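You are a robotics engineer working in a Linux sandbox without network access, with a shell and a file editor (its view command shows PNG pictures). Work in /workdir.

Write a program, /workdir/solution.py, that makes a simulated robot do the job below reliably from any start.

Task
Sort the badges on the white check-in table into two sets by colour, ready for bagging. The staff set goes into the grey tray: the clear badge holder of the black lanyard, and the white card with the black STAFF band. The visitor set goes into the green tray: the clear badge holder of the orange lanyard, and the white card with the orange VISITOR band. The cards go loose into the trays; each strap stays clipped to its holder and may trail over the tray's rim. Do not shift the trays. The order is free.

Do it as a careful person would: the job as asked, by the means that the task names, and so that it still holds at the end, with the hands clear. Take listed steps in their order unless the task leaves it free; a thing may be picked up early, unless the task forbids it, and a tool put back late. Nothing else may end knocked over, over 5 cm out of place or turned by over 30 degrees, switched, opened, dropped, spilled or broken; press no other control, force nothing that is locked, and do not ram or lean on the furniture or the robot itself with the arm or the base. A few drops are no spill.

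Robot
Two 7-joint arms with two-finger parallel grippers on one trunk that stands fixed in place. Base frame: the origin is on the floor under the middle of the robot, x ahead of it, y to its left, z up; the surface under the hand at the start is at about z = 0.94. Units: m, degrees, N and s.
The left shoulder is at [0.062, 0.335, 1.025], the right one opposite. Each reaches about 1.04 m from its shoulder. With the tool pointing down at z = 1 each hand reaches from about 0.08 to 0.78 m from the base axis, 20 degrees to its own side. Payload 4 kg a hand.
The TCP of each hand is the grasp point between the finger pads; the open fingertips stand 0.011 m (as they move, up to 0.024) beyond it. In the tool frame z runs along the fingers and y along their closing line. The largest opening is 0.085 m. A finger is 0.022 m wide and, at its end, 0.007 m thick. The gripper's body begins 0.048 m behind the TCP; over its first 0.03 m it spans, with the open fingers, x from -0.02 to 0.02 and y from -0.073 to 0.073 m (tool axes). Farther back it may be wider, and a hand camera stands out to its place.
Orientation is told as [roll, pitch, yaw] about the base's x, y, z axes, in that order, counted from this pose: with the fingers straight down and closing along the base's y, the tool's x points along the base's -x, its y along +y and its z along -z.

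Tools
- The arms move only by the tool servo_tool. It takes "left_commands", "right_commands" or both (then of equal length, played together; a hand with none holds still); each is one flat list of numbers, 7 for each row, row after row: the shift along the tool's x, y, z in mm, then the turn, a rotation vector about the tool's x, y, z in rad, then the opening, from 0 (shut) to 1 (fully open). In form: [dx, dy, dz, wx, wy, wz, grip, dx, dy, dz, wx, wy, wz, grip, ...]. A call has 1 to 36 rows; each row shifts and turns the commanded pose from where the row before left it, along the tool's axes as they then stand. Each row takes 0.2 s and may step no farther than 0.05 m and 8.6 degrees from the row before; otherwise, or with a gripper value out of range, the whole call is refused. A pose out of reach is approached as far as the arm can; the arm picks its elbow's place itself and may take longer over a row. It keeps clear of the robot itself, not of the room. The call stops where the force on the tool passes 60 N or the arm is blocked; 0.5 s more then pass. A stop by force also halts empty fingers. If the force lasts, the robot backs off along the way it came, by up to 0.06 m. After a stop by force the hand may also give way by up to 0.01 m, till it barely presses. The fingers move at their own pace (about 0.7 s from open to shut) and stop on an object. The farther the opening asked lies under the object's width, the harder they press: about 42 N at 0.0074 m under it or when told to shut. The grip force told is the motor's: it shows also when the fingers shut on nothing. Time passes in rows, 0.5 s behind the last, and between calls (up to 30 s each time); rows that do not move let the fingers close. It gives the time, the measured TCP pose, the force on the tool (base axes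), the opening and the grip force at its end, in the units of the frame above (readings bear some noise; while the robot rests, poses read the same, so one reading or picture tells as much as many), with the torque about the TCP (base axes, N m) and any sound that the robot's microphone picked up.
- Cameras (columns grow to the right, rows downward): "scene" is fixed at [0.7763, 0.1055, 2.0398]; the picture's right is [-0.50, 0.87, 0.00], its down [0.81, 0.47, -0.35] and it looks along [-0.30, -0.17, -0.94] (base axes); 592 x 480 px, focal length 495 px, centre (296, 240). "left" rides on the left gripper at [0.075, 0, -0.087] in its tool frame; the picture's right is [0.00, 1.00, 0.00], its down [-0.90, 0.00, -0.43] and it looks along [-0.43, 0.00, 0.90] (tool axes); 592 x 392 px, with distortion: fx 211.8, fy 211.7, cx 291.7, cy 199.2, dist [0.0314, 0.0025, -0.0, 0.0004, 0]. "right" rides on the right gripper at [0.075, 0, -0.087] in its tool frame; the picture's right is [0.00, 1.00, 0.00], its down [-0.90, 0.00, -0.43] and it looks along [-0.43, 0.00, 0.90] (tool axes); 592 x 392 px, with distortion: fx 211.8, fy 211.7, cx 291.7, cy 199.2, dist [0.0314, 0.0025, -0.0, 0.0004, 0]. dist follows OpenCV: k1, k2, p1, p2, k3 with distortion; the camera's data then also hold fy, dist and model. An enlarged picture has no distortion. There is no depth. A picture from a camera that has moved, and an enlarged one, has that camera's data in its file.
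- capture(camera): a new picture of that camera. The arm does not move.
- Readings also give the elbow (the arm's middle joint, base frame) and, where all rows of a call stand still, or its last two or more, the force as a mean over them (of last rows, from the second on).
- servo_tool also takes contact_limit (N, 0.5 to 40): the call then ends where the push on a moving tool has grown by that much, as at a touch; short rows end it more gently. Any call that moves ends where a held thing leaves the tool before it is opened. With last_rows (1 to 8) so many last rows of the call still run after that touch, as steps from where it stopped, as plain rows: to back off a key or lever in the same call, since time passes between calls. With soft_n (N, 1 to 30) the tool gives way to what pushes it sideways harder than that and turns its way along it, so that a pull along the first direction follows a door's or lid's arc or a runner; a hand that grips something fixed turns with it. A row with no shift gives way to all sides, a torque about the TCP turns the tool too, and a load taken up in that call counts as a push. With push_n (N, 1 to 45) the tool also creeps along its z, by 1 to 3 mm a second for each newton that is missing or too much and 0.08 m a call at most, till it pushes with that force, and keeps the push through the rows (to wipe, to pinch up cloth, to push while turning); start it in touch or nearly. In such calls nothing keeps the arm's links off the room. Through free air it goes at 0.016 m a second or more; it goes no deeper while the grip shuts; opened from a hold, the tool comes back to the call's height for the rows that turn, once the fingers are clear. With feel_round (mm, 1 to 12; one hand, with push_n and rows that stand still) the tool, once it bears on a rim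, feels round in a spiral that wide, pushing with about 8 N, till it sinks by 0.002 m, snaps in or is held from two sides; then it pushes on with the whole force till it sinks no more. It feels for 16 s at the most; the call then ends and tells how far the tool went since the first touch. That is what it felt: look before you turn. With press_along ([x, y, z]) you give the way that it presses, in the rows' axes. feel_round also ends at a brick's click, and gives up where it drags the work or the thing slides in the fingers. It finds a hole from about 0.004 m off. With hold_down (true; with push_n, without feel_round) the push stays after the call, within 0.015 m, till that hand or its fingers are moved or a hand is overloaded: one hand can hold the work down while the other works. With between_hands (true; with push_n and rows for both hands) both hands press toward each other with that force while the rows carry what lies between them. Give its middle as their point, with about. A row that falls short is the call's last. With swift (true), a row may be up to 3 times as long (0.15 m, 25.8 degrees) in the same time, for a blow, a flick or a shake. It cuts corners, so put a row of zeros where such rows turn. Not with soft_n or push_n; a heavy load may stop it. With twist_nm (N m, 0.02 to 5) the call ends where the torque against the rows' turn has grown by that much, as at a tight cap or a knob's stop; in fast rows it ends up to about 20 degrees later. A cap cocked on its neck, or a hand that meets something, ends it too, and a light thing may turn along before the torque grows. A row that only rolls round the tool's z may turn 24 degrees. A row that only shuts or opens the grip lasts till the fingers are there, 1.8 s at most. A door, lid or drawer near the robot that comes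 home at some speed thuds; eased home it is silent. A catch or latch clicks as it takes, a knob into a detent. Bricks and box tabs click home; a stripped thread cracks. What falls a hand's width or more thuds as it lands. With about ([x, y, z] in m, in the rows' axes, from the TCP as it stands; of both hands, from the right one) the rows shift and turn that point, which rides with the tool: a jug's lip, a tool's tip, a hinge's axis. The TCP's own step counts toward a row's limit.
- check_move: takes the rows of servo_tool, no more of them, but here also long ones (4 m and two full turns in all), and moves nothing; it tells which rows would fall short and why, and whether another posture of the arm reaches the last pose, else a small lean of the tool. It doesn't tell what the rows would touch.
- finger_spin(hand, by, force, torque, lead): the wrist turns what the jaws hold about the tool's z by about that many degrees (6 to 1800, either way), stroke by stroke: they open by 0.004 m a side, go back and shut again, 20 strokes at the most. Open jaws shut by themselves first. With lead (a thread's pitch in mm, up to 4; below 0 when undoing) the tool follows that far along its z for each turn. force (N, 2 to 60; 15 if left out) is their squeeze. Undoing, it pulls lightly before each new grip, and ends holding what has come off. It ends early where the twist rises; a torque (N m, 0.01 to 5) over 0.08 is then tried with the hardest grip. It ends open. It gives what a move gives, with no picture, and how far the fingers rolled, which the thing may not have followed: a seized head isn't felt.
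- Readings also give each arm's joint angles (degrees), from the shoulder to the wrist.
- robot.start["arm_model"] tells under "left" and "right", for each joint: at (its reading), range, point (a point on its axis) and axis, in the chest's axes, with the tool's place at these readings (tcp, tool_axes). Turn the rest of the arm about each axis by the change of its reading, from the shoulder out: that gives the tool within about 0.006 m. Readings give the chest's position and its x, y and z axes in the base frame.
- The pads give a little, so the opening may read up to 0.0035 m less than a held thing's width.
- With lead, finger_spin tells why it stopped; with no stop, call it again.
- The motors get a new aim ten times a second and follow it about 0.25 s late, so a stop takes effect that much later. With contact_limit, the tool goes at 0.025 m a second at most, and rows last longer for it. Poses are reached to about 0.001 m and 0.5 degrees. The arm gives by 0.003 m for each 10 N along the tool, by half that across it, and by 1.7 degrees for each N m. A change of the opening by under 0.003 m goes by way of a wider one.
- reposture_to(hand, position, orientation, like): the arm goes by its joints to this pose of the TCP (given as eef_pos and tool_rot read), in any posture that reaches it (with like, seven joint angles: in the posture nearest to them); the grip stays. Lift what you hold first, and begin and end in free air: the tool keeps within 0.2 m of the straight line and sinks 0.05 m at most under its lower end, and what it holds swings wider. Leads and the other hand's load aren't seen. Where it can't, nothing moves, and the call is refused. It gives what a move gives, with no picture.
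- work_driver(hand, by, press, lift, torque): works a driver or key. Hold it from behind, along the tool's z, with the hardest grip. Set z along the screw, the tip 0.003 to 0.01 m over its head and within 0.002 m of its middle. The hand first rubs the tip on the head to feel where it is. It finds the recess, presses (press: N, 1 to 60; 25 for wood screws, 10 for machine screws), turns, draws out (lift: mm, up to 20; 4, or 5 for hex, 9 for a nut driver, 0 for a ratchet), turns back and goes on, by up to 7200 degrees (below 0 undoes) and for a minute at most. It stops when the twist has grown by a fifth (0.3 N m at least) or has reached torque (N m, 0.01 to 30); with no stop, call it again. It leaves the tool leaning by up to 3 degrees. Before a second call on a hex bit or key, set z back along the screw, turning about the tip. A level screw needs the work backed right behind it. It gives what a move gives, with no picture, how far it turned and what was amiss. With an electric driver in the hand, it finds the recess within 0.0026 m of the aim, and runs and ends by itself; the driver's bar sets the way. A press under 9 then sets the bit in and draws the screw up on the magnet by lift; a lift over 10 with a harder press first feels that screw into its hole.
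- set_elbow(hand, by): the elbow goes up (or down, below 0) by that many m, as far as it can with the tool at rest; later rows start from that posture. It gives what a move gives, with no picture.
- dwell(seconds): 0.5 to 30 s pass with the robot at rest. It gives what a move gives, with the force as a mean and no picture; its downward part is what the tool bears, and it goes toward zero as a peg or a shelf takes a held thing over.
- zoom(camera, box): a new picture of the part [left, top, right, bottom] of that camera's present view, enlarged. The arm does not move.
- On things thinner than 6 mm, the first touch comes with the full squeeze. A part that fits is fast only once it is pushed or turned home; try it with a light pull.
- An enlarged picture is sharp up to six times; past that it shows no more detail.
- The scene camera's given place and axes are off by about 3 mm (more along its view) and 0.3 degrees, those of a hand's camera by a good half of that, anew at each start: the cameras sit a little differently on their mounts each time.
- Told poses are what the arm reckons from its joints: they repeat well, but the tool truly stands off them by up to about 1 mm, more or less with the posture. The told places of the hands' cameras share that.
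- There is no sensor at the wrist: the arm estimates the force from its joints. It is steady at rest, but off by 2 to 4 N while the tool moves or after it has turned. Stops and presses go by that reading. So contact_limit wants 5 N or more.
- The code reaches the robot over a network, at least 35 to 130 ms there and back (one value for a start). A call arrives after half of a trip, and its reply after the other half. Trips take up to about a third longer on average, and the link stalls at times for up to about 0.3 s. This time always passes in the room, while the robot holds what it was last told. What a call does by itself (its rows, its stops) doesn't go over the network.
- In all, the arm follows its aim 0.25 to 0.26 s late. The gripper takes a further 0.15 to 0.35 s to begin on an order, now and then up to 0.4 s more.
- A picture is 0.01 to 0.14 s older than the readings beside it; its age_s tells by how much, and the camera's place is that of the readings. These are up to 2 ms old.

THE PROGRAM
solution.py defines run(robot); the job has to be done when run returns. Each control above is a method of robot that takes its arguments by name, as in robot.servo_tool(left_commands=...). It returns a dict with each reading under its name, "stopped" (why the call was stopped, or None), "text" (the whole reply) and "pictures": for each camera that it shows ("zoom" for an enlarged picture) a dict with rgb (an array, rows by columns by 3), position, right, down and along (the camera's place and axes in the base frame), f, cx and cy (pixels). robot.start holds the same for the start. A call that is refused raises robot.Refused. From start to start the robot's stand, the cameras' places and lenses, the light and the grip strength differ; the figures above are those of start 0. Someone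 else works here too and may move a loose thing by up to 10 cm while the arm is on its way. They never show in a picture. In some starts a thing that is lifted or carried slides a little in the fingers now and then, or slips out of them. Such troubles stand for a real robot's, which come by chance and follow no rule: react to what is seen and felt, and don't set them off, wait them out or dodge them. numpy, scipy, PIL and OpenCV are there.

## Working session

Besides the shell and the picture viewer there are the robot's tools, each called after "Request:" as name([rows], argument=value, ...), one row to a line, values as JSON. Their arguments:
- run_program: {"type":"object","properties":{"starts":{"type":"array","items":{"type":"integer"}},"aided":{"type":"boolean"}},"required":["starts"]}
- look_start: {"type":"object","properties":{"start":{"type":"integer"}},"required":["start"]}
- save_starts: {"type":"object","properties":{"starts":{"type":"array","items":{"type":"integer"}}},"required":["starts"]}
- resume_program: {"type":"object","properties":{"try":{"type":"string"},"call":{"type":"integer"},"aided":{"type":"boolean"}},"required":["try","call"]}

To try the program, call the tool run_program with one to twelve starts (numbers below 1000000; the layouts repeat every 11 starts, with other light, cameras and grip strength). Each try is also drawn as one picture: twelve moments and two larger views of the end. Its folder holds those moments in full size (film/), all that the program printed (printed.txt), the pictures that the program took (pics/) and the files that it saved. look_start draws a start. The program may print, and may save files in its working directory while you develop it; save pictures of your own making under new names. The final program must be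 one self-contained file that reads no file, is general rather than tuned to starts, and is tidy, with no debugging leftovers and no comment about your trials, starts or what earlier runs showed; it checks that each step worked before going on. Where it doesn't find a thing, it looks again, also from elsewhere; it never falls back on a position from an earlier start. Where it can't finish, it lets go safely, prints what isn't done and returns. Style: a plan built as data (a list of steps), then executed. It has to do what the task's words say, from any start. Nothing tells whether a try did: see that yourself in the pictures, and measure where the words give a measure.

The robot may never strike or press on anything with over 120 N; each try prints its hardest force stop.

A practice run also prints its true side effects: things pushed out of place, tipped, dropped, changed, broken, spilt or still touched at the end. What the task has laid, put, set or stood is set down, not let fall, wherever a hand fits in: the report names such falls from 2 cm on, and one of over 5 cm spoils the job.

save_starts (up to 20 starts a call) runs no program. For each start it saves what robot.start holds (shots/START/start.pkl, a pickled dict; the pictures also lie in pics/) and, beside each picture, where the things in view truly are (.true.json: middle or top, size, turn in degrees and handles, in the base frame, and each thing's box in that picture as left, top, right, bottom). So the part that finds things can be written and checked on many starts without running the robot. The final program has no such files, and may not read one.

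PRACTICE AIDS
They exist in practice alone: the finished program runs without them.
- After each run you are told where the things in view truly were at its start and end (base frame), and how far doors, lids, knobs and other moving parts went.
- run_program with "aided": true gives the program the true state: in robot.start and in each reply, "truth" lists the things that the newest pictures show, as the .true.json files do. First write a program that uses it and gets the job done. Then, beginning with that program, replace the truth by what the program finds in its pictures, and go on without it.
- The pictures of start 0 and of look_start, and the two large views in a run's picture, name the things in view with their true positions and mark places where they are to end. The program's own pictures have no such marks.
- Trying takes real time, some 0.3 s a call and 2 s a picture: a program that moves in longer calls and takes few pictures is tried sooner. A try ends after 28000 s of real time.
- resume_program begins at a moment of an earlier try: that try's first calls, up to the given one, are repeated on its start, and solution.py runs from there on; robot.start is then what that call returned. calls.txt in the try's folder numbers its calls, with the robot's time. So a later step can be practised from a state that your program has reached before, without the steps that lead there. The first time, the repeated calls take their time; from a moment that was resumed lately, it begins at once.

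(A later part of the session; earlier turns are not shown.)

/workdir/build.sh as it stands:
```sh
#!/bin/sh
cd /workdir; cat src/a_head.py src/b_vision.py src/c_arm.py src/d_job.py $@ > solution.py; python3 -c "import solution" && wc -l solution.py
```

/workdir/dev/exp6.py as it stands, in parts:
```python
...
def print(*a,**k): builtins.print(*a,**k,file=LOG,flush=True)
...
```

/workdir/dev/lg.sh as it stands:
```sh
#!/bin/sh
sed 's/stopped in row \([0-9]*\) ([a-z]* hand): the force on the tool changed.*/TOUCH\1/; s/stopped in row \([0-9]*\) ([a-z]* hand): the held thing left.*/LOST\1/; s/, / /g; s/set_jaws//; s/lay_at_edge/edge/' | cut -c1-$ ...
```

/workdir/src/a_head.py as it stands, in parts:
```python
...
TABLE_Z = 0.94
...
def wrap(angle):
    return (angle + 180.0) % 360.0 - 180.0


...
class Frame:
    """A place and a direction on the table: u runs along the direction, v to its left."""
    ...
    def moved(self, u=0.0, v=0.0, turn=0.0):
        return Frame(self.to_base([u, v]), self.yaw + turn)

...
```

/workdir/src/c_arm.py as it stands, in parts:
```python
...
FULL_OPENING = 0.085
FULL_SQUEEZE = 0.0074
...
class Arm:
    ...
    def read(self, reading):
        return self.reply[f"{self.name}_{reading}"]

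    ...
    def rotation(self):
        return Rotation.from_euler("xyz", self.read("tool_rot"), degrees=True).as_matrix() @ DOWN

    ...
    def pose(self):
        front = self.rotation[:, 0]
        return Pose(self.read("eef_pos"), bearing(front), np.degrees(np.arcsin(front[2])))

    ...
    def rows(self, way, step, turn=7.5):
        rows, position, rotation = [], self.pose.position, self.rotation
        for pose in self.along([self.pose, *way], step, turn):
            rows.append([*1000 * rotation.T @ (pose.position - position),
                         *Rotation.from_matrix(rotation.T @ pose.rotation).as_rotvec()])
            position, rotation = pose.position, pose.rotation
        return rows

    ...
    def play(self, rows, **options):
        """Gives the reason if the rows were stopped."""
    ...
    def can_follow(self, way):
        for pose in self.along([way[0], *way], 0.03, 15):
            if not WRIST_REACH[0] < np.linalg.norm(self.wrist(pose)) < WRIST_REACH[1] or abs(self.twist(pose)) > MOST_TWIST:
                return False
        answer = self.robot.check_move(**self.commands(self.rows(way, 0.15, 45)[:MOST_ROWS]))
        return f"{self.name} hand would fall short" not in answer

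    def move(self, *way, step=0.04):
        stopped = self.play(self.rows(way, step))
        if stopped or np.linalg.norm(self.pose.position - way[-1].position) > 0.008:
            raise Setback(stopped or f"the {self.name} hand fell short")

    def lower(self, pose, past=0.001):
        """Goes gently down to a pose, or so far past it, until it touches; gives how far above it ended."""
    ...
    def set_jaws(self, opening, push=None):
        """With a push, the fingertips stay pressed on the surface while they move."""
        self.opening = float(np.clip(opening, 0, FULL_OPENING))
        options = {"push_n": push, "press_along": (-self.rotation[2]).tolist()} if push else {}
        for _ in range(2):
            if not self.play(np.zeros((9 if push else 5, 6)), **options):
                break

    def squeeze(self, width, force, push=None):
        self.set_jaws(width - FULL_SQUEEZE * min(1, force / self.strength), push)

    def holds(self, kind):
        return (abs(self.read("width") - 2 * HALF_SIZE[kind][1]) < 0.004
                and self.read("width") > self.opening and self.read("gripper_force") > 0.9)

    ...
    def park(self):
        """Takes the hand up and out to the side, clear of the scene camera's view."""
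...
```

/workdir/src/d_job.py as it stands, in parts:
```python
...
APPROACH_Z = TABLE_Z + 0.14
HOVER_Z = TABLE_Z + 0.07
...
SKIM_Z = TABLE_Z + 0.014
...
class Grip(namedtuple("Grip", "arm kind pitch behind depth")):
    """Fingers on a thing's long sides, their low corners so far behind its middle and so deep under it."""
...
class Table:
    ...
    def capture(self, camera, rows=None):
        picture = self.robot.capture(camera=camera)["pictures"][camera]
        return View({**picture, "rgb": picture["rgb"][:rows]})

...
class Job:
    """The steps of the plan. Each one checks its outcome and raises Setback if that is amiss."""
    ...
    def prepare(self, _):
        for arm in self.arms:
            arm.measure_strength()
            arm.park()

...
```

```bash
cd /workdir && ls -la dev && for f in dev/exp*.py; do echo "== $f"; head -c 1500 $f; done | head -230
```

```text
total 92
drwxr-xr-x 2 agent agent 4096 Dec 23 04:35 .
drwxr-xr-x 9 agent agent 4096 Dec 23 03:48 ..
-rw-r--r-- 1 agent agent 1648 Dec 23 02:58 exp1.py
-rw-r--r-- 1 agent agent 1229 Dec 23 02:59 exp2.py
-rw-r--r-- 1 agent agent 1520 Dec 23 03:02 exp3.py
-rw-r--r-- 1 agent agent 3092 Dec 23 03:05 exp4.py
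-rw-r--r-- 1 agent agent 1792 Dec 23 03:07 exp5.py
-rw-r--r-- 1 agent agent 4989 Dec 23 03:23 exp6.py
-rw-r--r-- 1 agent agent 3029 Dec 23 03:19 exp7.py
-rw-r--r-- 1 agent agent 1505 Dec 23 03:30 geo.py
-rw-r--r-- 1 agent agent 2039 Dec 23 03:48 harness.py
-rwxr-xr-x 1 agent agent  239 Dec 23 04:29 lg.sh
-rw-r--r-- 1 agent agent 3407 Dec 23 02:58 lib0.py
-rw-r--r-- 1 agent agent  810 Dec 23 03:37 patches.py
-rw-r--r-- 1 agent agent  655 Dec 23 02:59 sheet.py
-rw-r--r-- 1 agent agent  310 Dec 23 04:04 sub.py
-rw-r--r-- 1 agent agent 1520 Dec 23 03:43 th.py
-rw-r--r-- 1 agent agent 1220 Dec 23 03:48 tr.py
-rw-r--r-- 1 agent agent  667 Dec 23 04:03 traydbg.py
-rw-r--r-- 1 agent agent 3436 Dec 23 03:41 tv.py
-rw-r--r-- 1 agent agent  727 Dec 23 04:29 x1.py
-rw-r--r-- 1 agent agent  989 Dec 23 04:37 x2.py
== dev/exp1.py
def run(robot):
    w = World(robot); L = w.left
    print([k for k in robot.start], dir(robot))
    tr = robot.start['truth']
    print(type(tr), tr if isinstance(tr, dict) else tr[:2])
    c = np.array([0.29, 0.22])
    L.grip = 0.066 / 0.085
    r = L.go([*c, 1.03], -90)
    print(r['text']); print(list(r), list(r['pictures']))
    t=time.time(); r = robot.capture(camera='left'); print(time.time()-t, list(r), r['text']); show_truth(r)
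    t=time.time(); r = robot.zoom(camera='left', box=[196, 60, 396, 260]); print(time.time()-t, r['text'], {k:(v if k!='rgb' else v.shape) for k,v in r['pictures']['zoom'].items()})
    t=time.time(); r = robot.zoom(camera='scene', box=[150, 130, 350, 290]); print(time.time()-t, r['text'], {k:(v if k!='rgb' else v.shape) for k,v in r['pictures']['zoom'].items()})
    r = robot.check_move(left_commands=[v for row in L.rows([([0.85,0.2,0.97],0,(0,0))],step=0.2,turn=30) for v in row]); print({k:v for k,v in r.items() if k not in('truth',)})
    L.go([*c, 0.972], -90)
    L.go([*c, 0.950], -90, step=0.002, contact_limit=6)
    L.jaws(0.066, 3)
    robot.capture(camera='left')
    L.jaws(0.050, 1)
    L.jaws(0.050, 3)
    r = robot.capture(camera='left'); show_truth(r)
    L.go([*c, 0.99], -90, step=0.01)
    r = robot.capture(camera='left'); show_truth(r)
    L.go([0.45, 0.2, 0.99], 0)
    L.go([0.47, 0.2, 1.04], 0)
    L.go([0.66, 0.2, 1.04], 0)
    r = robot.capture(camera='left'); show_truth(r)
    L.go([0.66, 0.2, 0.985], 0)
    L.go([0.66, 0== dev/exp2.py
def find(robot, cam, name, near):
    r = robot.capture(camera=cam)
    c = [t for t in r['truth'] if name in t['name']]
    t = min(c, key=lambda t: np.linalg.norm(np.array(t['centre'][:2]) - near[:2]))
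    print('    T', t['name'], t['centre'], t['yaw'], t['tilt'], t['foot_top_z'])
    return np.array(t['centre']), t['yaw']
def run(robot):
    w = World(robot); L = w.left
    c = np.array([0.29, 0.22, 0.94]); yaw=-90
    L.grip = 0.064 / 0.085
    L.go([*c[:2], 1.0], -90)
    for dz, sq in [(0.0, 0.0), (0.001, 0.0), (0.0015, 0.0), (0.002, 0.0), (0.001, 0.046), (0.0, 0.046), (-0.001, 0.0), (-0.002, 0.0),(0.001,0.049)]:
        print('=====', dz, sq)
        c, yaw = find(robot, 'left', 'card', c)
        if abs(wrap(yaw+90))>90: yaw+=180
        L.grip = 0.064 / 0.085
        L.go([*c[:2], 0.968], yaw)
        L.go([*c[:2], 0.950], yaw, step=0.002, contact_limit=6)
        z = L.pos[2]
        L.play([[0,0,-dz*1000,0,0,0,L.grip]])
        L.jaws(sq, 1)
        L.jaws(sq, 2)
        find(robot, 'left', 'card', c)
        L.play([[0,0,-2,0,0,0,L.grip]]*4+[[0,0,-5,0,0,0,L.grip]]*2)
        find(robot, 'left', 'card', c)
        L.go([*c[:2], z+0.003], yaw)
        L.jaws(0.064)
        L.go([*c[:2], 0.99], yaw)
== dev/exp3.py
Arm.say = lambda s, tag='': None
def find(robot, cam, name, near):
    r = robot.capture(camera=cam)
    c = [t for t in r['truth'] if name in t['name']]
    t = min(c, key=lambda t: np.linalg.norm(np.array(t['centre'][:2]) - near[:2]))
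    return np.array(t['centre']), t['yaw'], t['tilt']
def st(L): return f"z{L.pos[2]:.4f} r{L.get('tool_rot')[:2]} Fz{L.get('contact_force')[2]} My{L.get('moment')[1]} w{L.get('width')} g{L.get('gripper_force')}"
def run(robot):
    w = World(robot); L = w.left
    c = np.array([0.29, 0.22, 0.94]); yaw=-90
    L.grip = 0.060 / 0.085
    L.go([*c[:2], 1.0], -90)
    for roll in (0, 0.7, -0.7):
      for dz, sq in [(0.0, 0.053), (0.0, 0.052), (0.0, 0.051), (0.001, 0.052), (-0.0015, 0.052)]:
        c, yaw, _ = find(robot, 'left', 'card', c)
        if abs(wrap(yaw+90))>90: yaw+=180
        L.grip = 0.060 / 0.085
        ln=(roll,0)
        L.go([*c[:2], 0.966], yaw, ln)
        L.go([*c[:2], 0.952], yaw, ln, step=0.002, contact_limit=6)
        z = L.pos[2]; s0=st(L)
        if dz: L.play([[0,0,-dz*1000,0,0,0,L.grip]])
        L.jaws(sq, 3); s1=st(L)
        robot.zoom(camera='left', box=[232,190,352,270])
        r=L.play([[0,0,-1,0,0,0,L.grip]]*6+[[0,0,-4,0,0,0,L.grip]]*2); s2=st(L)
        c2,y2,t2=find(robot, 'left', 'card', c)
        print(roll,dz,sq,'|',s0,'|',s1,'|',s2,'|',np.round((c2-c)*1000),t2,'LEFT' if r['stopped'] else '', 'OK' if c2[2]>0.945 else 'fail')
        L.go([*c[:2], z+0.002], yaw, ln)
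        L.jaws(0.060)
        L.go([== dev/exp4.py
say=Arm.say
Arm.say = lambda s, tag='': None
def find(robot, cam, name, near):
    r = robot.capture(camera=cam)
    c = [t for t in r['truth'] if name in t['name']]
    t = min(c, key=lambda t: np.linalg.norm(np.array(t['centre'][:2]) - near[:2]))
    return np.array(t['centre']), t['yaw'], t['tilt']
def st(L): return f"p{L.pos} r{L.get('tool_rot')[:2]} F{L.get('contact_force')} w{L.get('width')} g{L.get('gripper_force')} {(L.w.last['stopped'] or '')[:70]}"
def run(robot):
    w = World(robot); L = w.left; R=w.right
    c = np.array([0.29, 0.22, 0.94]); yaw=-90
    L.grip = 0.060 / 0.085
    L.go([*c[:2], 1.0], -90)
    for pitch,push,sq in [(0,15,0.051),(0,25,0.049),(4,8,0.051),(15,8,0.051),(15,20,0.049)]:
        c, yaw, _ = find(robot, 'left', 'card', c)
        if abs(wrap(yaw+90))>90: yaw+=180
        L.grip = 0.060 / 0.085
        ln=(0,pitch)
        L.go([*c[:2], 0.969], yaw, ln)
        L.go([*c[:2], 0.952], yaw, ln, step=0.002, contact_limit=6)
        z = L.pos[2]
        L.play([[0]*6+[L.grip]]*5+[[0]*6+[sq/0.085]]*8, push_n=push); L.grip=sq/0.085; s1=st(L)
        r=L.play([[0,0,-2,0,0,0,L.grip]]*6+[[0,0,-4,0,0,0,L.grip]]*2); s2=st(L)
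        c2,y2,t2=find(robot, 'left', 'card', c)
        print(pitch,push,sq,'|',s1,'|',s2,'|',np.round((c2-c)*1000),t2, 'OK' if c2[2]>0.945 else 'fail')
        L.go([*c[:2], z+0.003], yaw, ln)
        L.jaws(0.060)
        L.go([*c[:2], 0.97], yaw)
    c, yaw, _ = find(robot, 'left', 'card', c)
    if abs(wrap(yaw+90))>90: yaw+=18== dev/exp5.py
Arm.say = lambda s, tag='': None
def find(robot, cam, name, near):
    r = robot.capture(camera=cam)
    c = [t for t in r['truth'] if name in t['name']]
    t = min(c, key=lambda t: np.linalg.norm(np.array(t['centre'][:2]) - near[:2]))
    return np.array(t['centre']), t['yaw'], t['tilt']
def st(L): return f"z{L.pos[2]:.4f} F{L.get('contact_force')[2]} w{L.get('width')} g{L.get('gripper_force')} {'STOP' if L.w.last['stopped'] else ''}"
def run(robot):
    w = World(robot); L = w.left; R=w.right
    c = np.array([0.29, 0.22, 0.94]); yaw=-90
    L.grip = 0.060 / 0.085
    L.go([*c[:2], 1.0], -90)
    for pitch in (10,20,30,40):
      for push,sq in [(4,0.052),(8,0.052),(8,0.051),(14,0.051),(8,0.0495),(8,0.047)]:
        c, yaw, _ = find(robot, 'left', 'card', c)
        if abs(wrap(yaw+90))>90: yaw+=180
        L.grip = 0.060 / 0.085
        ln=pitch*unit(yaw); th=np.radians(pitch)
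        p=c[:2]-unit(yaw)*(0.020*np.sin(th)-0.011*np.cos(th))
        L.go([*p, 0.975], yaw, ln)
        L.go([*p, 0.952], yaw, ln, step=0.002, contact_limit=6)
        z = L.pos[2]
        L.play([[0]*6+[L.grip]]*4+[[0]*6+[sq/0.085]]*6, push_n=push, press_along=list(L.R.T@[0,0,-1])); L.grip=sq/0.085; s1=st(L)
        r=L.go([*p,z+0.015],yaw,ln,step=0.002); s2=st(L)
        c2,y2,t2=find(robot, 'left', 'card', c)
        s3=''
        if c2[2]>0.945:
            L.play(L.rows([([p[0]+0.05,p[1],z+0.015],yaw,ln),([*p,z+0.03],yaw,ln),([*p,z+0.012],yaw,ln)]*7))
            c3,y3,t3=find(robot, 'left', '== dev/exp6.py
Arm.say = lambda s, tag='': None
DATA=[]
LOG=open('log.txt','w')
import builtins
def print(*a,**k): builtins.print(*a,**k,file=LOG,flush=True)
def rec(r,tag):
    for k,p in r['pictures'].items():
        q=dict(p); q['png']=cv2.imencode('.png',q.pop('rgb'))[1]; DATA.append(dict(tag=tag,pic=q,truth=r.get('truth')))
    return r
def project(pic, P):
    P=np.asarray(P,float); d=P-np.array(pic['position'])
    z=d@np.array(pic['along']); x=d@np.array(pic['right'])/z; y=d@np.array(pic['down'])/z
    return np.stack([pic['cx']+pic['f']*x,pic['cy']+pic['f']*y],-1)
def pick_t(r,name,near):
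    c = [t for t in r['truth'] if name in t['name']]
    if not c: return None
    t = min(c, key=lambda t: np.linalg.norm(np.array(t['centre'][:2]) - near[:2]))
    return np.array(t['centre']), t['yaw'], t['tilt']
def st(L): return f"t{L.w.last['time']} p{L.pos} F{L.get('contact_force')} w{L.get('width')} g{L.get('gripper_force')} q{np.round(L.get('joint angles')).astype(int)} {(L.w.last['stopped'] or '')[:70]}"
def survey(robot,tag):
    r=rec(robot.capture(camera='scene'),tag+':scene')
    for i in range(2):
        for j in range(2):
            rec(robot.zoom(camera='scene',box=[i*280,j*227,i*280+312,j*227+253]),tag+':tile')
    return r
def park(A):
    s=1 if A.name=='left' else -1
    A.go([0.33,0.56*s,1.15],40*s)
def run(robot):
  try:
    w = World(robot); L = w.left; R=w.right
    rec(robot.start,'start')
    for A,s in((L,1),(R,-1)):
        w.last=robot.reposture_to(hand=A.name,posi== dev/exp7.py
Arm.say = lambda s, tag='': None
def find(robot, cam, name, near):
    r = robot.capture(camera=cam)
    c = [t for t in r['truth'] if name in t['name']]
    t = min(c, key=lambda t: np.linalg.norm(np.array(t['centre'][:2]) - near[:2]))
    return np.array(t['centre']), t['yaw'], t['tilt']
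def st(L): return f"z{L.pos[2]:.4f} F{L.get('contact_force')[2]} w{L.get('width')} g{L.get('gripper_force')} {'STOP' if L.w.last['stopped'] else ''}"
def run(robot):
    w = World(robot); L = w.left; R=w.right
    c=np.array(max([t for t in robot.start['truth'] if 'card' in t['name']],key=lambda t:t['centre'][1])['centre']); c0=c.copy()
    w.last=robot.servo_tool(left_commands=[0]*7*8,right_commands=[0]*7*8); S=L.get('gripper_force'); print('strength',S,R.get('gripper_force'))
    def tcp(xy,z,h,pitch):
        th=np.radians(pitch); ext=0.0202
        return [*(np.array(xy[:2])-unit(h)*(ext*np.sin(th)-0.011*np.cos(th))), z+ext*np.cos(th)+0.011*np.sin(th)], h, pitch*unit(h)
    def go(*a,step=0.04,**k): return L.play(L.rows([tcp(*a)],step=step),**k)
    L.grip=0.064/0.085
    go(c,1.0,-90,25)
    def grab(F,pitch):
        nonlocal c
        c, yaw, _ = find(robot, 'left', 'card', c)
        if abs(wrap(yaw+90))>90: yaw+=180
        L.grip = 0.064 / 0.085
        go(c,0.946,yaw,pitch); go(c,0.93,yaw,pitch,step=0.002,contact_limit=6)
        sq=0.0526-0.0074*F/S; L.grip=sq/0.085
        L.play([[0]*6+[L.grip]]*9, push_n=7, press_along=list(L.R.T@[0,0,-1])); s1=st(L)
        go(c,0.952,yaw,pi
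```

```bash
cd /workdir && tail -n 28 dev/exp4.py; cut -c1-330 runs/005_start0/printed.txt | tail -n 22; cut -c1-200 runs/010_start4/printed.txt | head -40
```

```text
    c, yaw, _ = find(robot, 'left', 'card', c)
    if abs(wrap(yaw+90))>90: yaw+=180
    L.grip=0.028/0.085
    p=c[:2]+0.02*unit(yaw)
    L.go([*p,0.975],yaw); L.jaws(0.028)
    L.go([*p,0.955],yaw,step=0.002,contact_limit=6); print('touch',st(L))
    z=L.pos[2]
    L.play([[0]*6+[L.grip]]*3+L.rows([([0.29+0.02,c[1],z],0,(0,0))],step=0.01,turn=6),push_n=6); print('turn',st(L),find(robot,'left','card',c))
    L.play([[0]*6+[L.grip]]*3+L.rows([([0.210+0.02,c[1],z],0,(0,0))],step=0.008,turn=6),push_n=6); print('slide',st(L),find(robot,'left','card',c))
    L.go([0.230,c[1],0.99],0,step=0.01)
    c, yaw, _ = find(robot, 'left', 'card', c); print(c,yaw)
    if abs(wrap(yaw))>90: yaw+=180
    L.jaws(0.07)
    p=np.array([0.184,c[1]])
    L.go([*p,0.975],yaw)
    L.go([*p,0.952],yaw,step=0.003,contact_limit=6); print('down',st(L),find(robot,'left','card',c))
    L.jaws(0.051); print('grip',st(L),find(robot,'left','card',c))
    L.go([*p,0.99],yaw,step=0.01); print('lift',st(L),find(robot,'left','card',c))
    L.go([0.45,0.2,0.99],0); print('carry',st(L),find(robot,'left','card',L.pos))
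    L.jaws(0.046); print('harder',st(L),find(robot,'left','card',L.pos))
    # holder
    c,yaw,_=find(robot,'right','black lanyard\'s',np.array([0.47,-0.29]))
    R.go([*c[:2],1.04],yaw); robot.capture(camera='right')
    R.go([*c[:2],0.965],yaw)
    R.go([*c[:2],0.945],yaw,step=0.002,contact_limit=6); print('touch',st(R))
    R.jaws(0.067); print('grip',st(R),find(robot,'right','holder',c))
    R.go([*c[:2],0.99],yaw,step=0.005); print('lift',st(R),find(robot,'right','holder',c))
    R.go([*c[:2],1.04],yaw,step=0.015); print('lift',st(R),find(robot,'right','holder',c))
0 15 0.051 | p[0.2906 0.2194 0.9606] r[0.0, 0.0] F[-1.4, -0.2, 15.3] w0.0524 g6.6  | p[0.2905 0.2195 0.9614] r[0.1, 0.0] F[-0.1, -1.6, 0.2] w0.0508 g0.5 stopped in row 3 (left hand): the held thing left the tool; the comman | [1. 0. 0.] 0 fail
0 25 0.049 | p[0.2911 0.2205 0.9605] r[0.0, 0.0] F[-2.1, 3.7, 26.2] w0.0512 g8.4  | p[0.2908 0.2208 0.9618] r[0.1, 0.0] F[-0.3, 1.6, 5.3] w0.0488 g0.0 stopped in row 3 (left hand): the held thing left the tool; the comman | [1. 0. 0.] 0 fail
4 8 0.051 | p[0.2907 0.2203 0.9619] r[0.1, -3.8] F[0.3, -1.2, 7.1] w0.05 g2.5  | p[0.2904 0.2202 0.9622] r[0.1, -3.7] F[0.4, -0.5, -0.9] w0.0545 g0.0 stopped in row 3 (left hand): the held thing left the tool; the comman | [0. 0. 0.] 0 fail
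15 8 0.051 | p[0.2898 0.2212 0.9627] r[0.0, -14.9] F[0.5, -1.3, 8.3] w0.0528 g5.8  | p[0.29   0.2164 0.9793] r[0.1, -15.0] F[0.2, -0.1, 1.9] w0.0524 g4.4  | [ 0. -5. 17.] 0 OK
15 20 0.049 | p[0.2894 0.2199 0.9628] r[0.0, -14.6] F[-1.3, -1.0, 21.4] w0.052 g13.2  | p[0.2878 0.2187 0.965 ] r[-0.3, -15.5] F[-0.3, -0.3, -2.5] w0.0492 g0.0 stopped in row 8 (left hand): the held thing left the tool; the comman | [2. 0. 0.] 0 fail
touch p[0.2909 0.2003 0.9644] r[0.0, -0.1] F[-1.7, -1.1, -0.2] w0.0281 g0.1 stopped in row 9 (left hand): the force on the tool changed by as much
turn p[0.3103 0.2191 0.964 ] r[0.0, 0.0] F[-3.3, -0.4, 8.8] w0.0284 g0.2  (array([0.298, 0.225, 0.94 ]), -72.0, 0)
slide p[0.2324 0.2198 0.9642] r[0.1, 0.4] F[0.8, -0.8, 6.7] w0.0284 g0.4  (array([0.224, 0.225, 0.94 ]), -73.0, 0)
[0.223 0.226 0.94 ] -73.0
down p[0.1845 0.226  0.9566] r[-0.3, -0.1] F[-1.1, -0.6, 2.6] w0.0704 g0.4 stopped in row 8 (left hand): the force on the tool changed by as much (array([0.223, 0.225, 0.94 ]), -73.0, 0)
grip p[0.1867 0.2253 0.9606] r[-0.5, 0.3] F[2.6, -0.3, 9.6] w0.052 g2.9  (array([0.218, 0.222, 0.94 ]), -72.0, 0)
lift p[0.1816 0.2264 0.9862] r[0.6, -0.2] F[1.3, -0.3, 0.5] w0.0516 g0.0  (array([0.216, 0.222, 0.94 ]), -72.0, 0)
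carry p[0.4508 0.1992 0.9897] r[0.2, -0.2] F[-0.7, 0.0, 1.5] w0.0516 g0.2  (array([0.29, 0.1 , 0.94]), -90.0, 0)
harder p[0.4505 0.1992 0.9899] r[0.2, 0.0] F[0.0, 1.2, 1.3] w0.0464 g0.1  (array([0.29, 0.1 , 0.94]), -90.0, 0)
touch p[ 0.4762 -0.2902  0.951 ] r[-0.1, -0.1] F[-0.3, -0.4, 0.7] w0.0853 g0.2 stopped in row 10 (right hand): the force on the tool changed by as mu
grip p[ 0.4761 -0.2906  0.9558] r[0.0, 0.0] F[-3.0, 0.9, 8.2] w0.0721 g24.2  (array([ 0.476, -0.29 ,  0.942]), -81.0, 0)
lift p[ 0.4756 -0.2891  0.9853] r[-0.1, 0.0] F[0.3, 1.3, -2.6] w0.0721 g24.2  (array([ 0.475, -0.289,  0.971]), -81.0, 0)
lift p[ 0.4761 -0.2899  1.0402] r[-0.2, 0.0] F[-0.1, 0.4, -2.6] w0.0721 g24.3  (array([ 0.476, -0.29 ,  1.026]), -81.0, 0)
holder of the black lanyard, lay_down: the hand was stopped above the tray's floor
holder of the black lanyard, pick_up: it is no longer where it was seen
holder of the black lanyard, pick_up: it is no longer where it was seen
holder of the black lanyard, pick_up: it is no longer where it was seen
holder of the black lanyard, pick_up: it is no longer where it was seen
holder of the black lanyard, pick_up: it is no longer where it was seen
holder of the black lanyard, pick_up: it is no longer where it was seen
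Not done: the holder of the black lanyard is not in the grey tray.
```

```bash
cd /workdir && for s in 20 21 22 23 24; do echo "== $s"; grep -E "measure_strength [lr]|lay_at_edge>take>squeeze|lay_at_edge>take [lr]|lay_at_edge>convey" runs/011_start$s/log.txt | dev/lg.sh 250 | sed 's/ q\[[^]]*\]//; s/ t[0-9.]* / /; s/edge>//' | cut -c1-125 | head -32; done
```

```text
== 20
1 prepare>measure_strength l p[0.343 0.1523 1.181] r[-0.1 0.0 -0.2] F[0.3 0.0 0.0] w0.0 g19.0 
4 prepare>measure_strength r p[0.3352 -0.5467 1.1808] r[-0.1 0.0 0.0] F[1.3 0.0 1.7] w0.0 g18.1 
24 take>squeeze> r p[0.3902 0.1516 0.9633] r[0.0 25.0 -90.0] F[-1.8 -2.6 7.1] w0.0529 g5.2 
25 take r p[0.3919 0.151 0.9705] r[0.0 24.9 -90.0] F[1.8 -0.3 -1.3] w0.0515 g0.0 LOST6
32 take>squeeze> r p[0.3886 0.1521 0.9641] r[0.0 25.3 -89.4] F[-1.1 -0.2 -0.9] w0.0513 g0.1 LOST9
33 take>squeeze> r p[0.3883 0.1529 0.9635] r[0.1 25.4 -89.4] F[-1.9 -2.1 6.7] w0.052 g2.2 
34 take r p[0.3897 0.1512 0.97] r[-0.1 24.8 -89.5] F[-1.1 -0.4 -0.7] w0.0513 g0.0 
41 take>squeeze> r p[0.3884 0.1515 0.9632] r[0.0 25.4 -89.4] F[-1.7 -4.0 6.9] w0.0529 g3.5 
42 take r p[0.3898 0.151 0.9694] r[0.2 24.7 -89.9] F[1.5 -1.3 -2.6] w0.0515 g0.0 LOST6
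49 take>squeeze> r p[0.3951 0.1514 0.9633] r[0.0 25.0 -90.3] F[-2.9 -4.3 5.8] w0.0529 g4.8 
50 take r p[0.3962 0.1502 0.9703] r[0.0 24.9 -90.3] F[0.7 -0.4 -1.3] w0.0524 g4.0 
51 convey>move r p[0.345 0.1494 0.9775] r[-0.3 24.9 179.7] F[0.3 -2.3 -1.5] w0.0524 g3.8 
53 convey>move r p[0.3201 0.1494 0.968] r[0.2 24.9 180.0] F[0.0 -2.2 -0.2] w0.0524 g3.4 
96 take>squeeze> l p[0.3913 0.2672 0.9631] r[-0.1 20.2 90.0] F[1.0 -2.1 7.3] w0.0529 g2.3 
97 take l p[0.3894 0.2662 0.9715] r[0.3 20.1 89.7] F[-1.4 -0.9 -0.3] w0.0524 g2.8 
98 convey>move l p[0.3471 0.2492 0.9765] r[-0.5 20.0 179.9] F[-1.7 0.7 2.0] w0.0524 g2.0 
100 convey>move l p[0.3186 0.2494 0.9673] r[0.4 20.0 179.6] F[-1.4 0.2 1.8] w0.0524 g2.7 
== 21
1 prepare>measure_strength l p[0.3881 0.2471 1.1811] r[0.2 -0.1 0.2] F[0.0 -0.1 -0.2] w0.0 g23.1 
4 prepare>measure_strength r p[0.3348 -0.547 1.1808] r[-0.1 0.1 -0.1] F[1.9 1.7 -2.9] w0.0 g22.4 
24 take>squeeze> r p[0.3872 0.1529 0.9629] r[0.0 25.1 -90.2] F[0.1 -4.8 6.7] w0.0526 g4.0 
25 take r p[0.3897 0.152 0.9719] r[0.1 25.0 -90.3] F[1.6 -1.8 -0.8] w0.0526 g3.1 
26 convey>move r p[0.3471 0.1498 0.977] r[-0.2 24.6 180.0] F[1.0 -1.6 0.7] w0.0523 g3.0 
28 convey>move r p[0.3194 0.1507 0.9676] r[0.5 25.1 -179.6] F[3.0 0.5 1.4] w0.0523 g2.4 
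71 take>squeeze> l p[0.388 0.2672 0.9621] r[0.2 19.9 90.1] F[-2.9 0.4 6.4] w0.0526 g4.3 
72 take l p[0.3888 0.2654 0.9711] r[-0.2 19.9 89.9] F[0.8 -2.7 -1.1] w0.0526 g3.3 
73 convey>move l p[0.3485 0.2511 0.9765] r[0.3 20.1 -180.0] F[2.7 -2.2 -0.6] w0.0523 g3.1 
75 convey>move l p[0.3186 0.2493 0.9685] r[-0.3 20.2 -179.9] F[2.5 -1.2 -1.4] w0.0523 g2.9 
== 22
1 prepare>measure_strength l p[0.3524 0.1325 1.1811] r[0.0 0.0 0.0] F[-0.6 -0.4 -0.5] w0.0 g31.7 
4 prepare>measure_strength r p[0.3566 -0.12 1.181] r[0.0 0.0 0.0] F[0.6 -0.3 -0.2] w0.0 g31.1 
25 take>squeeze> r p[0.2905 0.1001 0.9648] r[0.0 24.9 -89.9] F[0.3 -0.4 -1.0] w0.0515 g0.1 LOST4
26 take>squeeze> r p[0.2908 0.1004 0.9633] r[0.0 25.0 -89.8] F[-0.1 -1.0 7.6] w0.0527 g3.2 
27 take r p[0.2895 0.0997 0.9721] r[0.0 25.0 -89.9] F[0.1 0.1 -1.6] w0.0527 g2.9 
28 convey>move r p[0.2464 0.0936 0.9771] r[-0.2 25.1 179.7] F[1.4 1.6 0.7] w0.0527 g2.0 
30 convey>move r p[0.216 0.0935 0.9678] r[0.2 24.9 179.9] F[1.8 1.7 0.9] w0.0527 g2.2 
74 take>squeeze> l p[0.2891 0.216 0.9643] r[-0.2 17.0 89.9] F[-0.2 0.9 1.2] w0.0628 g2.3 LOST8
75 take>squeeze> l p[0.2895 0.2157 0.9628] r[-0.1 17.0 90.0] F[-0.9 -1.1 6.7] w0.0527 g2.6 
76 take l p[0.2874 0.2147 0.9717] r[-0.3 17.0 89.9] F[1.2 -0.2 0.2] w0.0525 g0.0 
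83 take>squeeze> l p[0.2862 0.2133 0.9626] r[-0.1 16.9 89.4] F[-1.9 -0.1 9.5] w0.0527 g2.7 
84 take l p[0.286 0.2136 0.9712] r[-0.3 17.0 89.3] F[1.8 0.4 -1.8] w0.0527 g1.6 
85 convey>move l p[0.2497 0.1935 0.9766] r[0.0 17.1 -179.9] F[0.4 -0.6 0.2] w0.0527 g1.4 
87 convey>move l p[0.2197 0.194 0.9677] r[0.1 17.1 179.5] F[2.0 0.3 0.6] w0.0527 g1.3 
== 23
1 prepare>measure_strength l p[0.3506 0.136 1.181] r[0.0 0.0 -0.1] F[-0.2 -0.1 0.1] w0.0 g24.9 
4 prepare>measure_strength r p[0.3386 -0.1644 1.181] r[0.0 0.0 -0.1] F[-0.4 -1.3 -0.6] w0.0 g25.1 
25 take>squeeze> r p[0.2904 0.0527 0.9649] r[-0.1 25.4 -90.5] F[0.8 0.2 -0.9] w0.0512 g0.2 LOST4
26 take>squeeze> r p[0.2902 0.0531 0.9634] r[-0.1 25.5 -90.5] F[2.2 -0.5 5.5] w0.0516 g1.5 
27 take r p[0.2904 0.0502 0.9722] r[-0.2 24.9 -90.5] F[1.2 0.2 -0.6] w0.0512 g0.1 
34 take>squeeze> r p[0.2844 0.0521 0.9632] r[0.0 25.0 -88.9] F[-1.5 -2.0 8.0] w0.0528 g3.4 
35 take r p[0.2856 0.0507 0.9712] r[0.1 24.9 -88.9] F[-1.2 -0.3 -1.1] w0.0524 g2.3 
36 convey>move r p[0.2468 0.05 0.9772] r[-0.2 25.1 179.8] F[1.0 2.3 -1.3] w0.0524 g2.7 
38 convey>move r p[0.2167 0.0491 0.9677] r[0.3 25.0 179.7] F[-0.2 2.5 -2.5] w0.0528 g2.4 
82 take>squeeze> l p[0.2912 0.1671 0.9629] r[0.0 20.3 90.2] F[0.0 2.4 6.7] w0.0528 g3.5 
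83 take l p[0.2897 0.1659 0.9711] r[0.0 20.3 90.2] F[-0.6 -0.5 -1.9] w0.0528 g3.0 
84 convey>move l p[0.2485 0.1682 0.9773] r[-0.6 20.1 -179.9] F[-0.5 -1.0 -1.2] w0.0524 g2.9 
86 convey>move l p[0.2199 0.1694 0.9674] r[0.3 19.8 179.8] F[1.2 0.6 -1.8] w0.0528 g2.6 
== 24
1 prepare>measure_strength l p[0.3282 0.1837 1.1809] r[0.0 0.1 0.0] F[0.4 -0.6 0.2] w0.0 g20.8 
4 prepare>measure_strength r p[0.3639 -0.0947 1.2119] r[0.0 0.0 0.0] F[0.3 0.0 2.2] w0.0 g21.3 
25 take>squeeze> r p[0.3896 0.1543 0.9642] r[0.1 25.2 -89.9] F[0.0 -1.5 1.0] w0.0513 g0.1 LOST7
26 take>squeeze> r p[0.3893 0.155 0.9635] r[0.1 25.3 -89.9] F[-1.0 -2.5 7.2] w0.0521 g1.5 
27 take r p[0.3892 0.1531 0.971] r[0.2 25.2 -89.8] F[-1.2 -2.1 -1.3] w0.0513 g0.1 
34 take>squeeze> r p[0.3878 0.1541 0.9636] r[0.1 25.1 -89.3] F[1.3 -0.7 5.0] w0.0521 g1.6 LOST7
35 take>squeeze> r p[0.3879 0.1542 0.9635] r[0.1 25.2 -89.3] F[1.5 -0.8 7.2] w0.0524 g2.6 
36 take r p[0.3856 0.1542 0.9709] r[0.0 25.1 -89.4] F[0.2 0.4 0.5] w0.0528 g2.8 
37 convey>move r p[0.3477 0.1485 0.9766] r[-0.2 24.8 179.7] F[-1.1 -2.4 -0.1] w0.0528 g2.4 
39 convey>move r p[0.3187 0.1472 0.9682] r[0.3 25.2 -180.0] F[-1.2 -1.2 -1.7] w0.0528 g2.4 
83 take>squeeze> l p[0.3906 0.2674 0.963] r[0.0 20.1 89.8] F[-1.1 -0.3 7.7] w0.0528 g4.1 
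84 take l p[0.3921 0.2665 0.9708] r[-0.1 20.1 89.9] F[1.0 -1.3 0.2] w0.0528 g2.6 
85 convey>move l p[0.3729 0.259 0.9766] r[0.2 19.7 128.0] F[0.1 -0.6 -0.1] w0.0513 g0.0 LOST8
109 take>squeeze> l p[0.3758 0.2605 0.9631] r[0.0 20.1 120.5] F[-3.9 2.1 6.6] w0.0528 g3.6 
110 take l p[0.3777 0.2604 0.9722] r[0.0 19.7 120.6] F[-1.9 2.5 -1.0] w0.0528 g2.1 
111 convey>move l p[0.3481 0.2583 0.977] r[0.3 20.3 -179.8] F[-1.8 0.5 0.3] w0.0528 g2.5 
113 convey>move l p[0.3172 0.2603 0.9678] r[-0.2 20.1 179.5] F[-1.3 0.5 -1.2] w0.0528 g2.1 
```

```bash
cd /workdir && cat > dev/x3.py <<'EOF'


def run(robot):
    log = open('log.txt', 'w')
    job = Job(robot); job.prepare(None)
    cards = sorted([t for t in robot.capture(camera='scene')['truth'] if 'card' in t['name']], key=lambda t: -t['centre'][1])
    tally = {}
    for arm, t, yaw, pitch in ((job.arms[0], cards[0], -90, 20), (job.arms[1], cards[1], 90, 25)):
        grip = Grip(arm, 'card', pitch, 0, 0); home = frame = Frame(t['centre'][:2], yaw)
        if not arm.can_follow([grip.pose(frame, HOVER_Z), grip.pose(frame, TABLE_Z - 0.01)]): grip = grip._replace(pitch=17)
        arm.opening = 0.066
        arm.move(grip.pose(frame, APPROACH_Z), grip.pose(frame, HOVER_Z))
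        def st(): return f"z{arm.pose.position[2]:.4f} r{arm.read('tool_rot')[0]} F{arm.read('contact_force')[2]} w{arm.read('width')} g{arm.read('gripper_force')}{'!' if arm.reply['stopped'] else ''}"
        def down(mm, n=1): return [[*(-arm.rotation[2] * mm / n), 0, 0, 0]] * n
        def raw(rows): arm.reply = robot.servo_tool(**{arm.name + '_commands': [float(v) for r, o in rows for row in r for v in (*row, o / FULL_OPENING)]})
        for rep in range(REPS):
            for name, pre, force, press in VARIANTS:
                aim = frame.moved(0, 0.002 * (-1) ** rep, 0.5)
                arm.opening = 0.066
                arm.move(grip.pose(aim, TABLE_Z + 0.008), step=0.02)
                arm.lower(grip.pose(aim, TABLE_Z), past=0.012); s = [st()]
                if pre is None:
                    arm.squeeze(0.0526, force, push=7); s.append(st())
                    arm.play(arm.rows([grip.pose(aim, TABLE_Z + 0.012)], 0.002))
                else:
                    o = arm.opening = 0.0526 - FULL_SQUEEZE * force / arm.strength
                    raw([(down(pre) + down(0), 0.066), (down(0, 6) + down(press, 2) + down(0), o)]); s.append(st())
                    arm.play(arm.rows([grip.pose(aim, TABLE_Z + 0.012)], 0.002))
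                s.append(st()); res = 'x'
                if arm.holds('card'):
                    res = 'l'
                    arm.play(arm.rows([grip.pose(home.moved(turn=45 * arm.side), SKIM_Z), grip.pose(home, SKIM_Z)] * 2 + [grip.pose(home, TABLE_Z + 0.005)], 0.025)); s.append(st())
                    if arm.holds('card'): res = 'O'
                arm.set_jaws(0.066)
                frame = home
                if res != 'O':
                    arm.move(grip.pose(home, HOVER_Z))
                    t = min([t for t in robot.capture(camera=arm.name)['truth'] if 'card' in t['name']], key=lambda t: np.linalg.norm(t['centre'][:2] - home.xy))
                    frame = Frame(t['centre'][:2], t['yaw'] + 180 * (abs(wrap(t['yaw'] - yaw)) > 90))
                tally[arm.name[0], name] = tally.get((arm.name[0], name), '') + res
                print(arm.name[0], name, res, ' | '.join(s), file=log, flush=True)
        arm.park()
    print(tally)

REPS = 3
VARIANTS = [('now', None, 3.6, 0), ('p2', 2, 3.6, 0), ('p2+6', 2, 3.6, 6), ('p3.5+6', 3.5, 3.6, 6)]
EOF
./build.sh dev/x3.py
```

```text
989 solution.py
```

Request:
run_program(starts=[20,22,24], aided=true)

```text
start 20: the program ran to its end; ended at 433 s after 181 calls; force stops 0; side effects: none; picture: runs/015_start20/film.png
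truly, at the start (base frame, m): long black lanyard's badge holder middle [0.575, -0.24, 0.942], turned -81.0 degrees; packed tray middle [0.87, -0.12, 0.965], turned 0.0 degrees; orange lanyard's badge holder middle [0.335, 0.02, 0.942], turned -180.0 degrees; returns tray middle [0.78, 0.22, 0.965], turned -90.0 degrees; access card middle [0.39, 0.15, 0.94], turned -90.0 degrees; access card middle [0.39, 0.27, 0.94], turned -90.0 degrees; snap hook middle [0.383, 0.012, 0.943], turned to -71.0 degrees (shut -76.0, open 75.0); swivel ring middle [0.389, -0.008, 0.944], turned to -0.0 degrees (shut 0.0, open 360.0); tape crimp middle [0.396, -0.026, 0.943], turned to 8.8 degrees (shut -170.0, open 170.0); orange lanyard middle [0.388, -0.089, 0.945], its own corners [[0.391, -0.044, 0.941], [0.41, -0.038, 0.943], [0.392, -0.044, 0.943], [0.41, -0.038, 0.941]], 76% lying open; tape crimp middle [0.569, -0.147, 0.942], turned to -5.9 degrees (shut -170.0, open 170.0)
truly, at the end (base frame, m): long black lanyard's badge holder middle [0.575, -0.24, 0.942], turned -81.0 degrees; packed tray middle [0.87, -0.12, 0.965], turned 0.0 degrees; orange lanyard's badge holder middle [0.335, 0.02, 0.942], turned -180.0 degrees; returns tray middle [0.78, 0.22, 0.965], turned -90.0 degrees; access card middle [0.392, 0.147, 0.94], turned -134.0 degrees; access card middle [0.393, 0.268, 0.94], turned -73.0 degrees
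truly, parts that move: snap hook turns from -76 (shut) to 75 (open) degrees: -71 at the start, -71 to -71 on the way, -71 at the end; swivel ring turns from 0 (shut) to 360 (open) degrees: -0 at the start, -0 to -0 on the way, -0 at the end; tape crimp turns from -170 (shut) to 170 (open) degrees: 8.8 at the start, 8.8 to 8.8 on the way, 8.8 at the end; tape crimp turns from -170 (shut) to 170 (open) degrees: -5.9 at the start, -5.9 to -5.9 on the way, -5.9 at the end; tape crimp turns from -170 (shut) to 170 (open) degrees: 8.8 at the start, 8.8 to 8.8 on the way, 8.8 at the end; snap hook turns from -75 (shut) to 75 (open) degrees: -9.3 at the start, -9.3 to -9.3 on the way, -9.3 at the end
{('l', 'now'): 'lOx', ('l', 'p2'): 'OOO', ('l', 'p2+6'): 'xxO', ('l', 'p3.5+6'): 'OOl', ('r', 'now'): 'lxO', ('r', 'p2'): 'OOx', ('r', 'p2+6'): 'lOl', ('r', 'p3.5+6'): 'xOl'}

start 22: the program ran to its end; ended at 384 s after 184 calls; force stops 0; side effects: none; picture: runs/015_start22/film.png
truly, at the start (base frame, m): long black lanyard's badge holder middle [0.476, -0.29, 0.942], turned -81.0 degrees; packed tray middle [0.77, -0.17, 0.965], turned 0.0 degrees; orange lanyard's badge holder middle [0.235, -0.03, 0.942], turned -180.0 degrees; returns tray middle [0.68, 0.17, 0.965], turned -90.0 degrees; access card middle [0.29, 0.1, 0.94], turned -90.0 degrees; access card middle [0.29, 0.22, 0.94], turned -90.0 degrees; orange lanyard middle [0.288, -0.139, 0.945], its own corners [[0.291, -0.094, 0.941], [0.31, -0.088, 0.943], [0.292, -0.094, 0.943], [0.31, -0.087, 0.941]], 76% lying open; tape crimp middle [0.296, -0.076, 0.943], turned to 8.8 degrees (shut -170.0, open 170.0); swivel ring middle [0.289, -0.058, 0.944], turned to -0.0 degrees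 (shut 0.0, open 360.0); snap hook middle [0.283, -0.038, 0.943], turned to -71.0 degrees (shut -76.0, open 75.0); tape crimp middle [0.469, -0.197, 0.942], turned to -5.9 degrees (shut -170.0, open 170.0); swivel ring middle [0.469, -0.216, 0.943], turned to -0.0 degrees (shut 0.0, open 360.0); snap hook middle [0.469, -0.237, 0.943], turned to -9.3 degrees (shut -75.0, open 75.0); long black lanyard middle [0.576, -0.088, 0.943], its own corners [[0.479, -0.181, 0.941], [0.479, -0.181, 0.943], [0.459, -0.181, 0.943], [0.459, -0.181, 0.941]], 61% lying open
truly, at the end (base frame, m): long black lanyard's badge holder middle [0.476, -0.29, 0.942], turned -81.0 degrees; packed tray middle [0.77, -0.17, 0.965], turned 0.0 degrees; orange lanyard's badge holder middle [0.235, -0.03, 0.942], turned -180.0 degrees; returns tray middle [0.68, 0.17, 0.965], turned -90.0 degrees; access card middle [0.285, 0.101, 0.94], turned -115.0 degrees; access card middle [0.29, 0.219, 0.94], turned -91.0 degrees; check-in sign middle [0.67, 0.497, 0.961], turned -88.0 degrees
truly, parts that move: tape crimp turns from -170 (shut) to 170 (open) degrees: 8.8 at the start, 8.8 to 8.8 on the way, 8.8 at the end; swivel ring turns from 0 (shut) to 360 (open) degrees: -0 at the start, -0 to -0 on the way, -0 at the end; snap hook turns from -76 (shut) to 75 (open) degrees: -71 at the start, -71 to -71 on the way, -71 at the end; tape crimp turns from -170 (shut) to 170 (open) degrees: -5.9 at the start, -5.9 to -5.9 on the way, -5.9 at the end; swivel ring turns from 0 (shut) to 360 (open) degrees: -0 at the start, -0 to -0 on the way, -0 at the end; snap hook turns from -75 (shut) to 75 (open) degrees: -9.3 at the start, -9.3 to -9.3 on the way, -9.3 at the end; snap hook turns from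 -76 (shut) to 75 (open) degrees: -71 at the start, -71 to -71 on the way, -71 at the end; swivel ring turns from 0 (shut) to 360 (open) degrees: -0 at the start, -0 to -0 on the way, -0 at the end
{('l', 'now'): 'xxx', ('l', 'p2'): 'xxO', ('l', 'p2+6'): 'xlx', ('l', 'p3.5+6'): 'xOO', ('r', 'now'): 'xxO', ('r', 'p2'): 'OlO', ('r', 'p2+6'): 'OOl', ('r', 'p3.5+6'): 'Oxx'}

start 24: the program crashed; ended at 400 s after 177 calls; force stops 0; side effects: none; picture: runs/015_start24/film.png
truly, at the start (base frame, m): long black lanyard's badge holder middle [0.576, -0.24, 0.942], turned -81.0 degrees; packed tray middle [0.87, -0.12, 0.965], turned 0.0 degrees; orange lanyard's badge holder middle [0.335, 0.02, 0.942], turned -180.0 degrees; returns tray middle [0.78, 0.22, 0.965], turned -90.0 degrees; access card middle [0.39, 0.15, 0.94], turned -90.0 degrees; access card middle [0.39, 0.27, 0.94], turned -90.0 degrees; orange lanyard middle [0.388, -0.089, 0.945], its own corners [[0.391, -0.044, 0.941], [0.41, -0.038, 0.943], [0.392, -0.044, 0.943], [0.41, -0.037, 0.941]], 76% lying open; tape crimp middle [0.396, -0.026, 0.943], turned to 8.8 degrees (shut -170.0, open 170.0); swivel ring middle [0.389, -0.008, 0.944], turned to -0.0 degrees (shut 0.0, open 360.0); snap hook middle [0.383, 0.012, 0.943], turned to -71.0 degrees (shut -76.0, open 75.0); tape crimp middle [0.569, -0.147, 0.942], turned to -5.9 degrees (shut -170.0, open 170.0); swivel ring middle [0.569, -0.166, 0.943], turned to -0.0 degrees (shut 0.0, open 360.0); snap hook middle [0.569, -0.187, 0.943], turned to -9.3 degrees (shut -75.0, open 75.0); long black lanyard middle [0.676, -0.038, 0.943], its own corners [[0.579, -0.131, 0.941], [0.579, -0.131, 0.943], [0.559, -0.131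, 0.943], [0.559, -0.131, 0.941]], 61% lying open
truly, at the end (base frame, m): long black lanyard's badge holder middle [0.576, -0.24, 0.942], turned -81.0 degrees; packed tray middle [0.87, -0.12, 0.965], turned 0.0 degrees; orange lanyard's badge holder middle [0.335, 0.02, 0.942], turned -180.0 degrees; returns tray middle [0.78, 0.22, 0.965], turned -90.0 degrees; access card middle [0.389, 0.147, 0.94], turned -90.0 degrees; access card middle [0.393, 0.267, 0.94], turned -93.0 degrees; snap hook middle [0.383, 0.012, 0.943], turned to -71.0 degrees (shut -76.0, open 75.0); swivel ring middle [0.389, -0.008, 0.944], turned to -0.0 degrees (shut 0.0, open 360.0); tape crimp middle [0.396, -0.026, 0.943], turned to 8.8 degrees (shut -170.0, open 170.0); orange lanyard middle [0.388, -0.089, 0.945], its own corners [[0.391, -0.044, 0.941], [0.41, -0.038, 0.943], [0.392, -0.044, 0.943], [0.41, -0.037, 0.941]], 76% lying open; long black lanyard middle [0.676, -0.038, 0.943], its own corners [[0.579, -0.131, 0.941], [0.579, -0.131, 0.943], [0.559, -0.131, 0.943], [0.559, -0.131, 0.941]], 61% lying open; tape crimp middle [0.569, -0.147, 0.942], turned to -5.9 degrees (shut -170.0, open 170.0)
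truly, parts that move: tape crimp turns from -170 (shut) to 170 (open) degrees: 8.8 at the start, 8.8 to 8.8 on the way, 8.8 at the end; swivel ring turns from 0 (shut) to 360 (open) degrees: -0 at the start, -0 to -0 on the way, -0 at the end; snap hook turns from -76 (shut) to 75 (open) degrees: -71 at the start, -71 to -71 on the way, -71 at the end; tape crimp turns from -170 (shut) to 170 (open) degrees: -5.9 at the start, -5.9 to -5.9 on the way, -5.9 at the end; swivel ring turns from 0 (shut) to 360 (open) degrees: -0 at the start, -0 to -0 on the way, -0 at the end; snap hook turns from -75 (shut) to 75 (open) degrees: -9.3 at the start, -9.3 to -9.3 on the way, -9.3 at the end; snap hook turns from -76 (shut) to 75 (open) degrees: -71 at the start, -71 to -71 on the way, -71 at the end; swivel ring turns from 0 (shut) to 360 (open) degrees: -0 at the start, -0 to -0 on the way, -0 at the end
Traceback (most recent call last):
  File "solution.py", line 985, in run
    arm.park()
    ~~~~~~~~^^
  File "solution.py", line 550, in park
    self.reply = self.robot.reposture_to(
                 ~~~~~~~~~~~~~~~~~~~~~~~^
Refused: it found no way there; nothing moved
```

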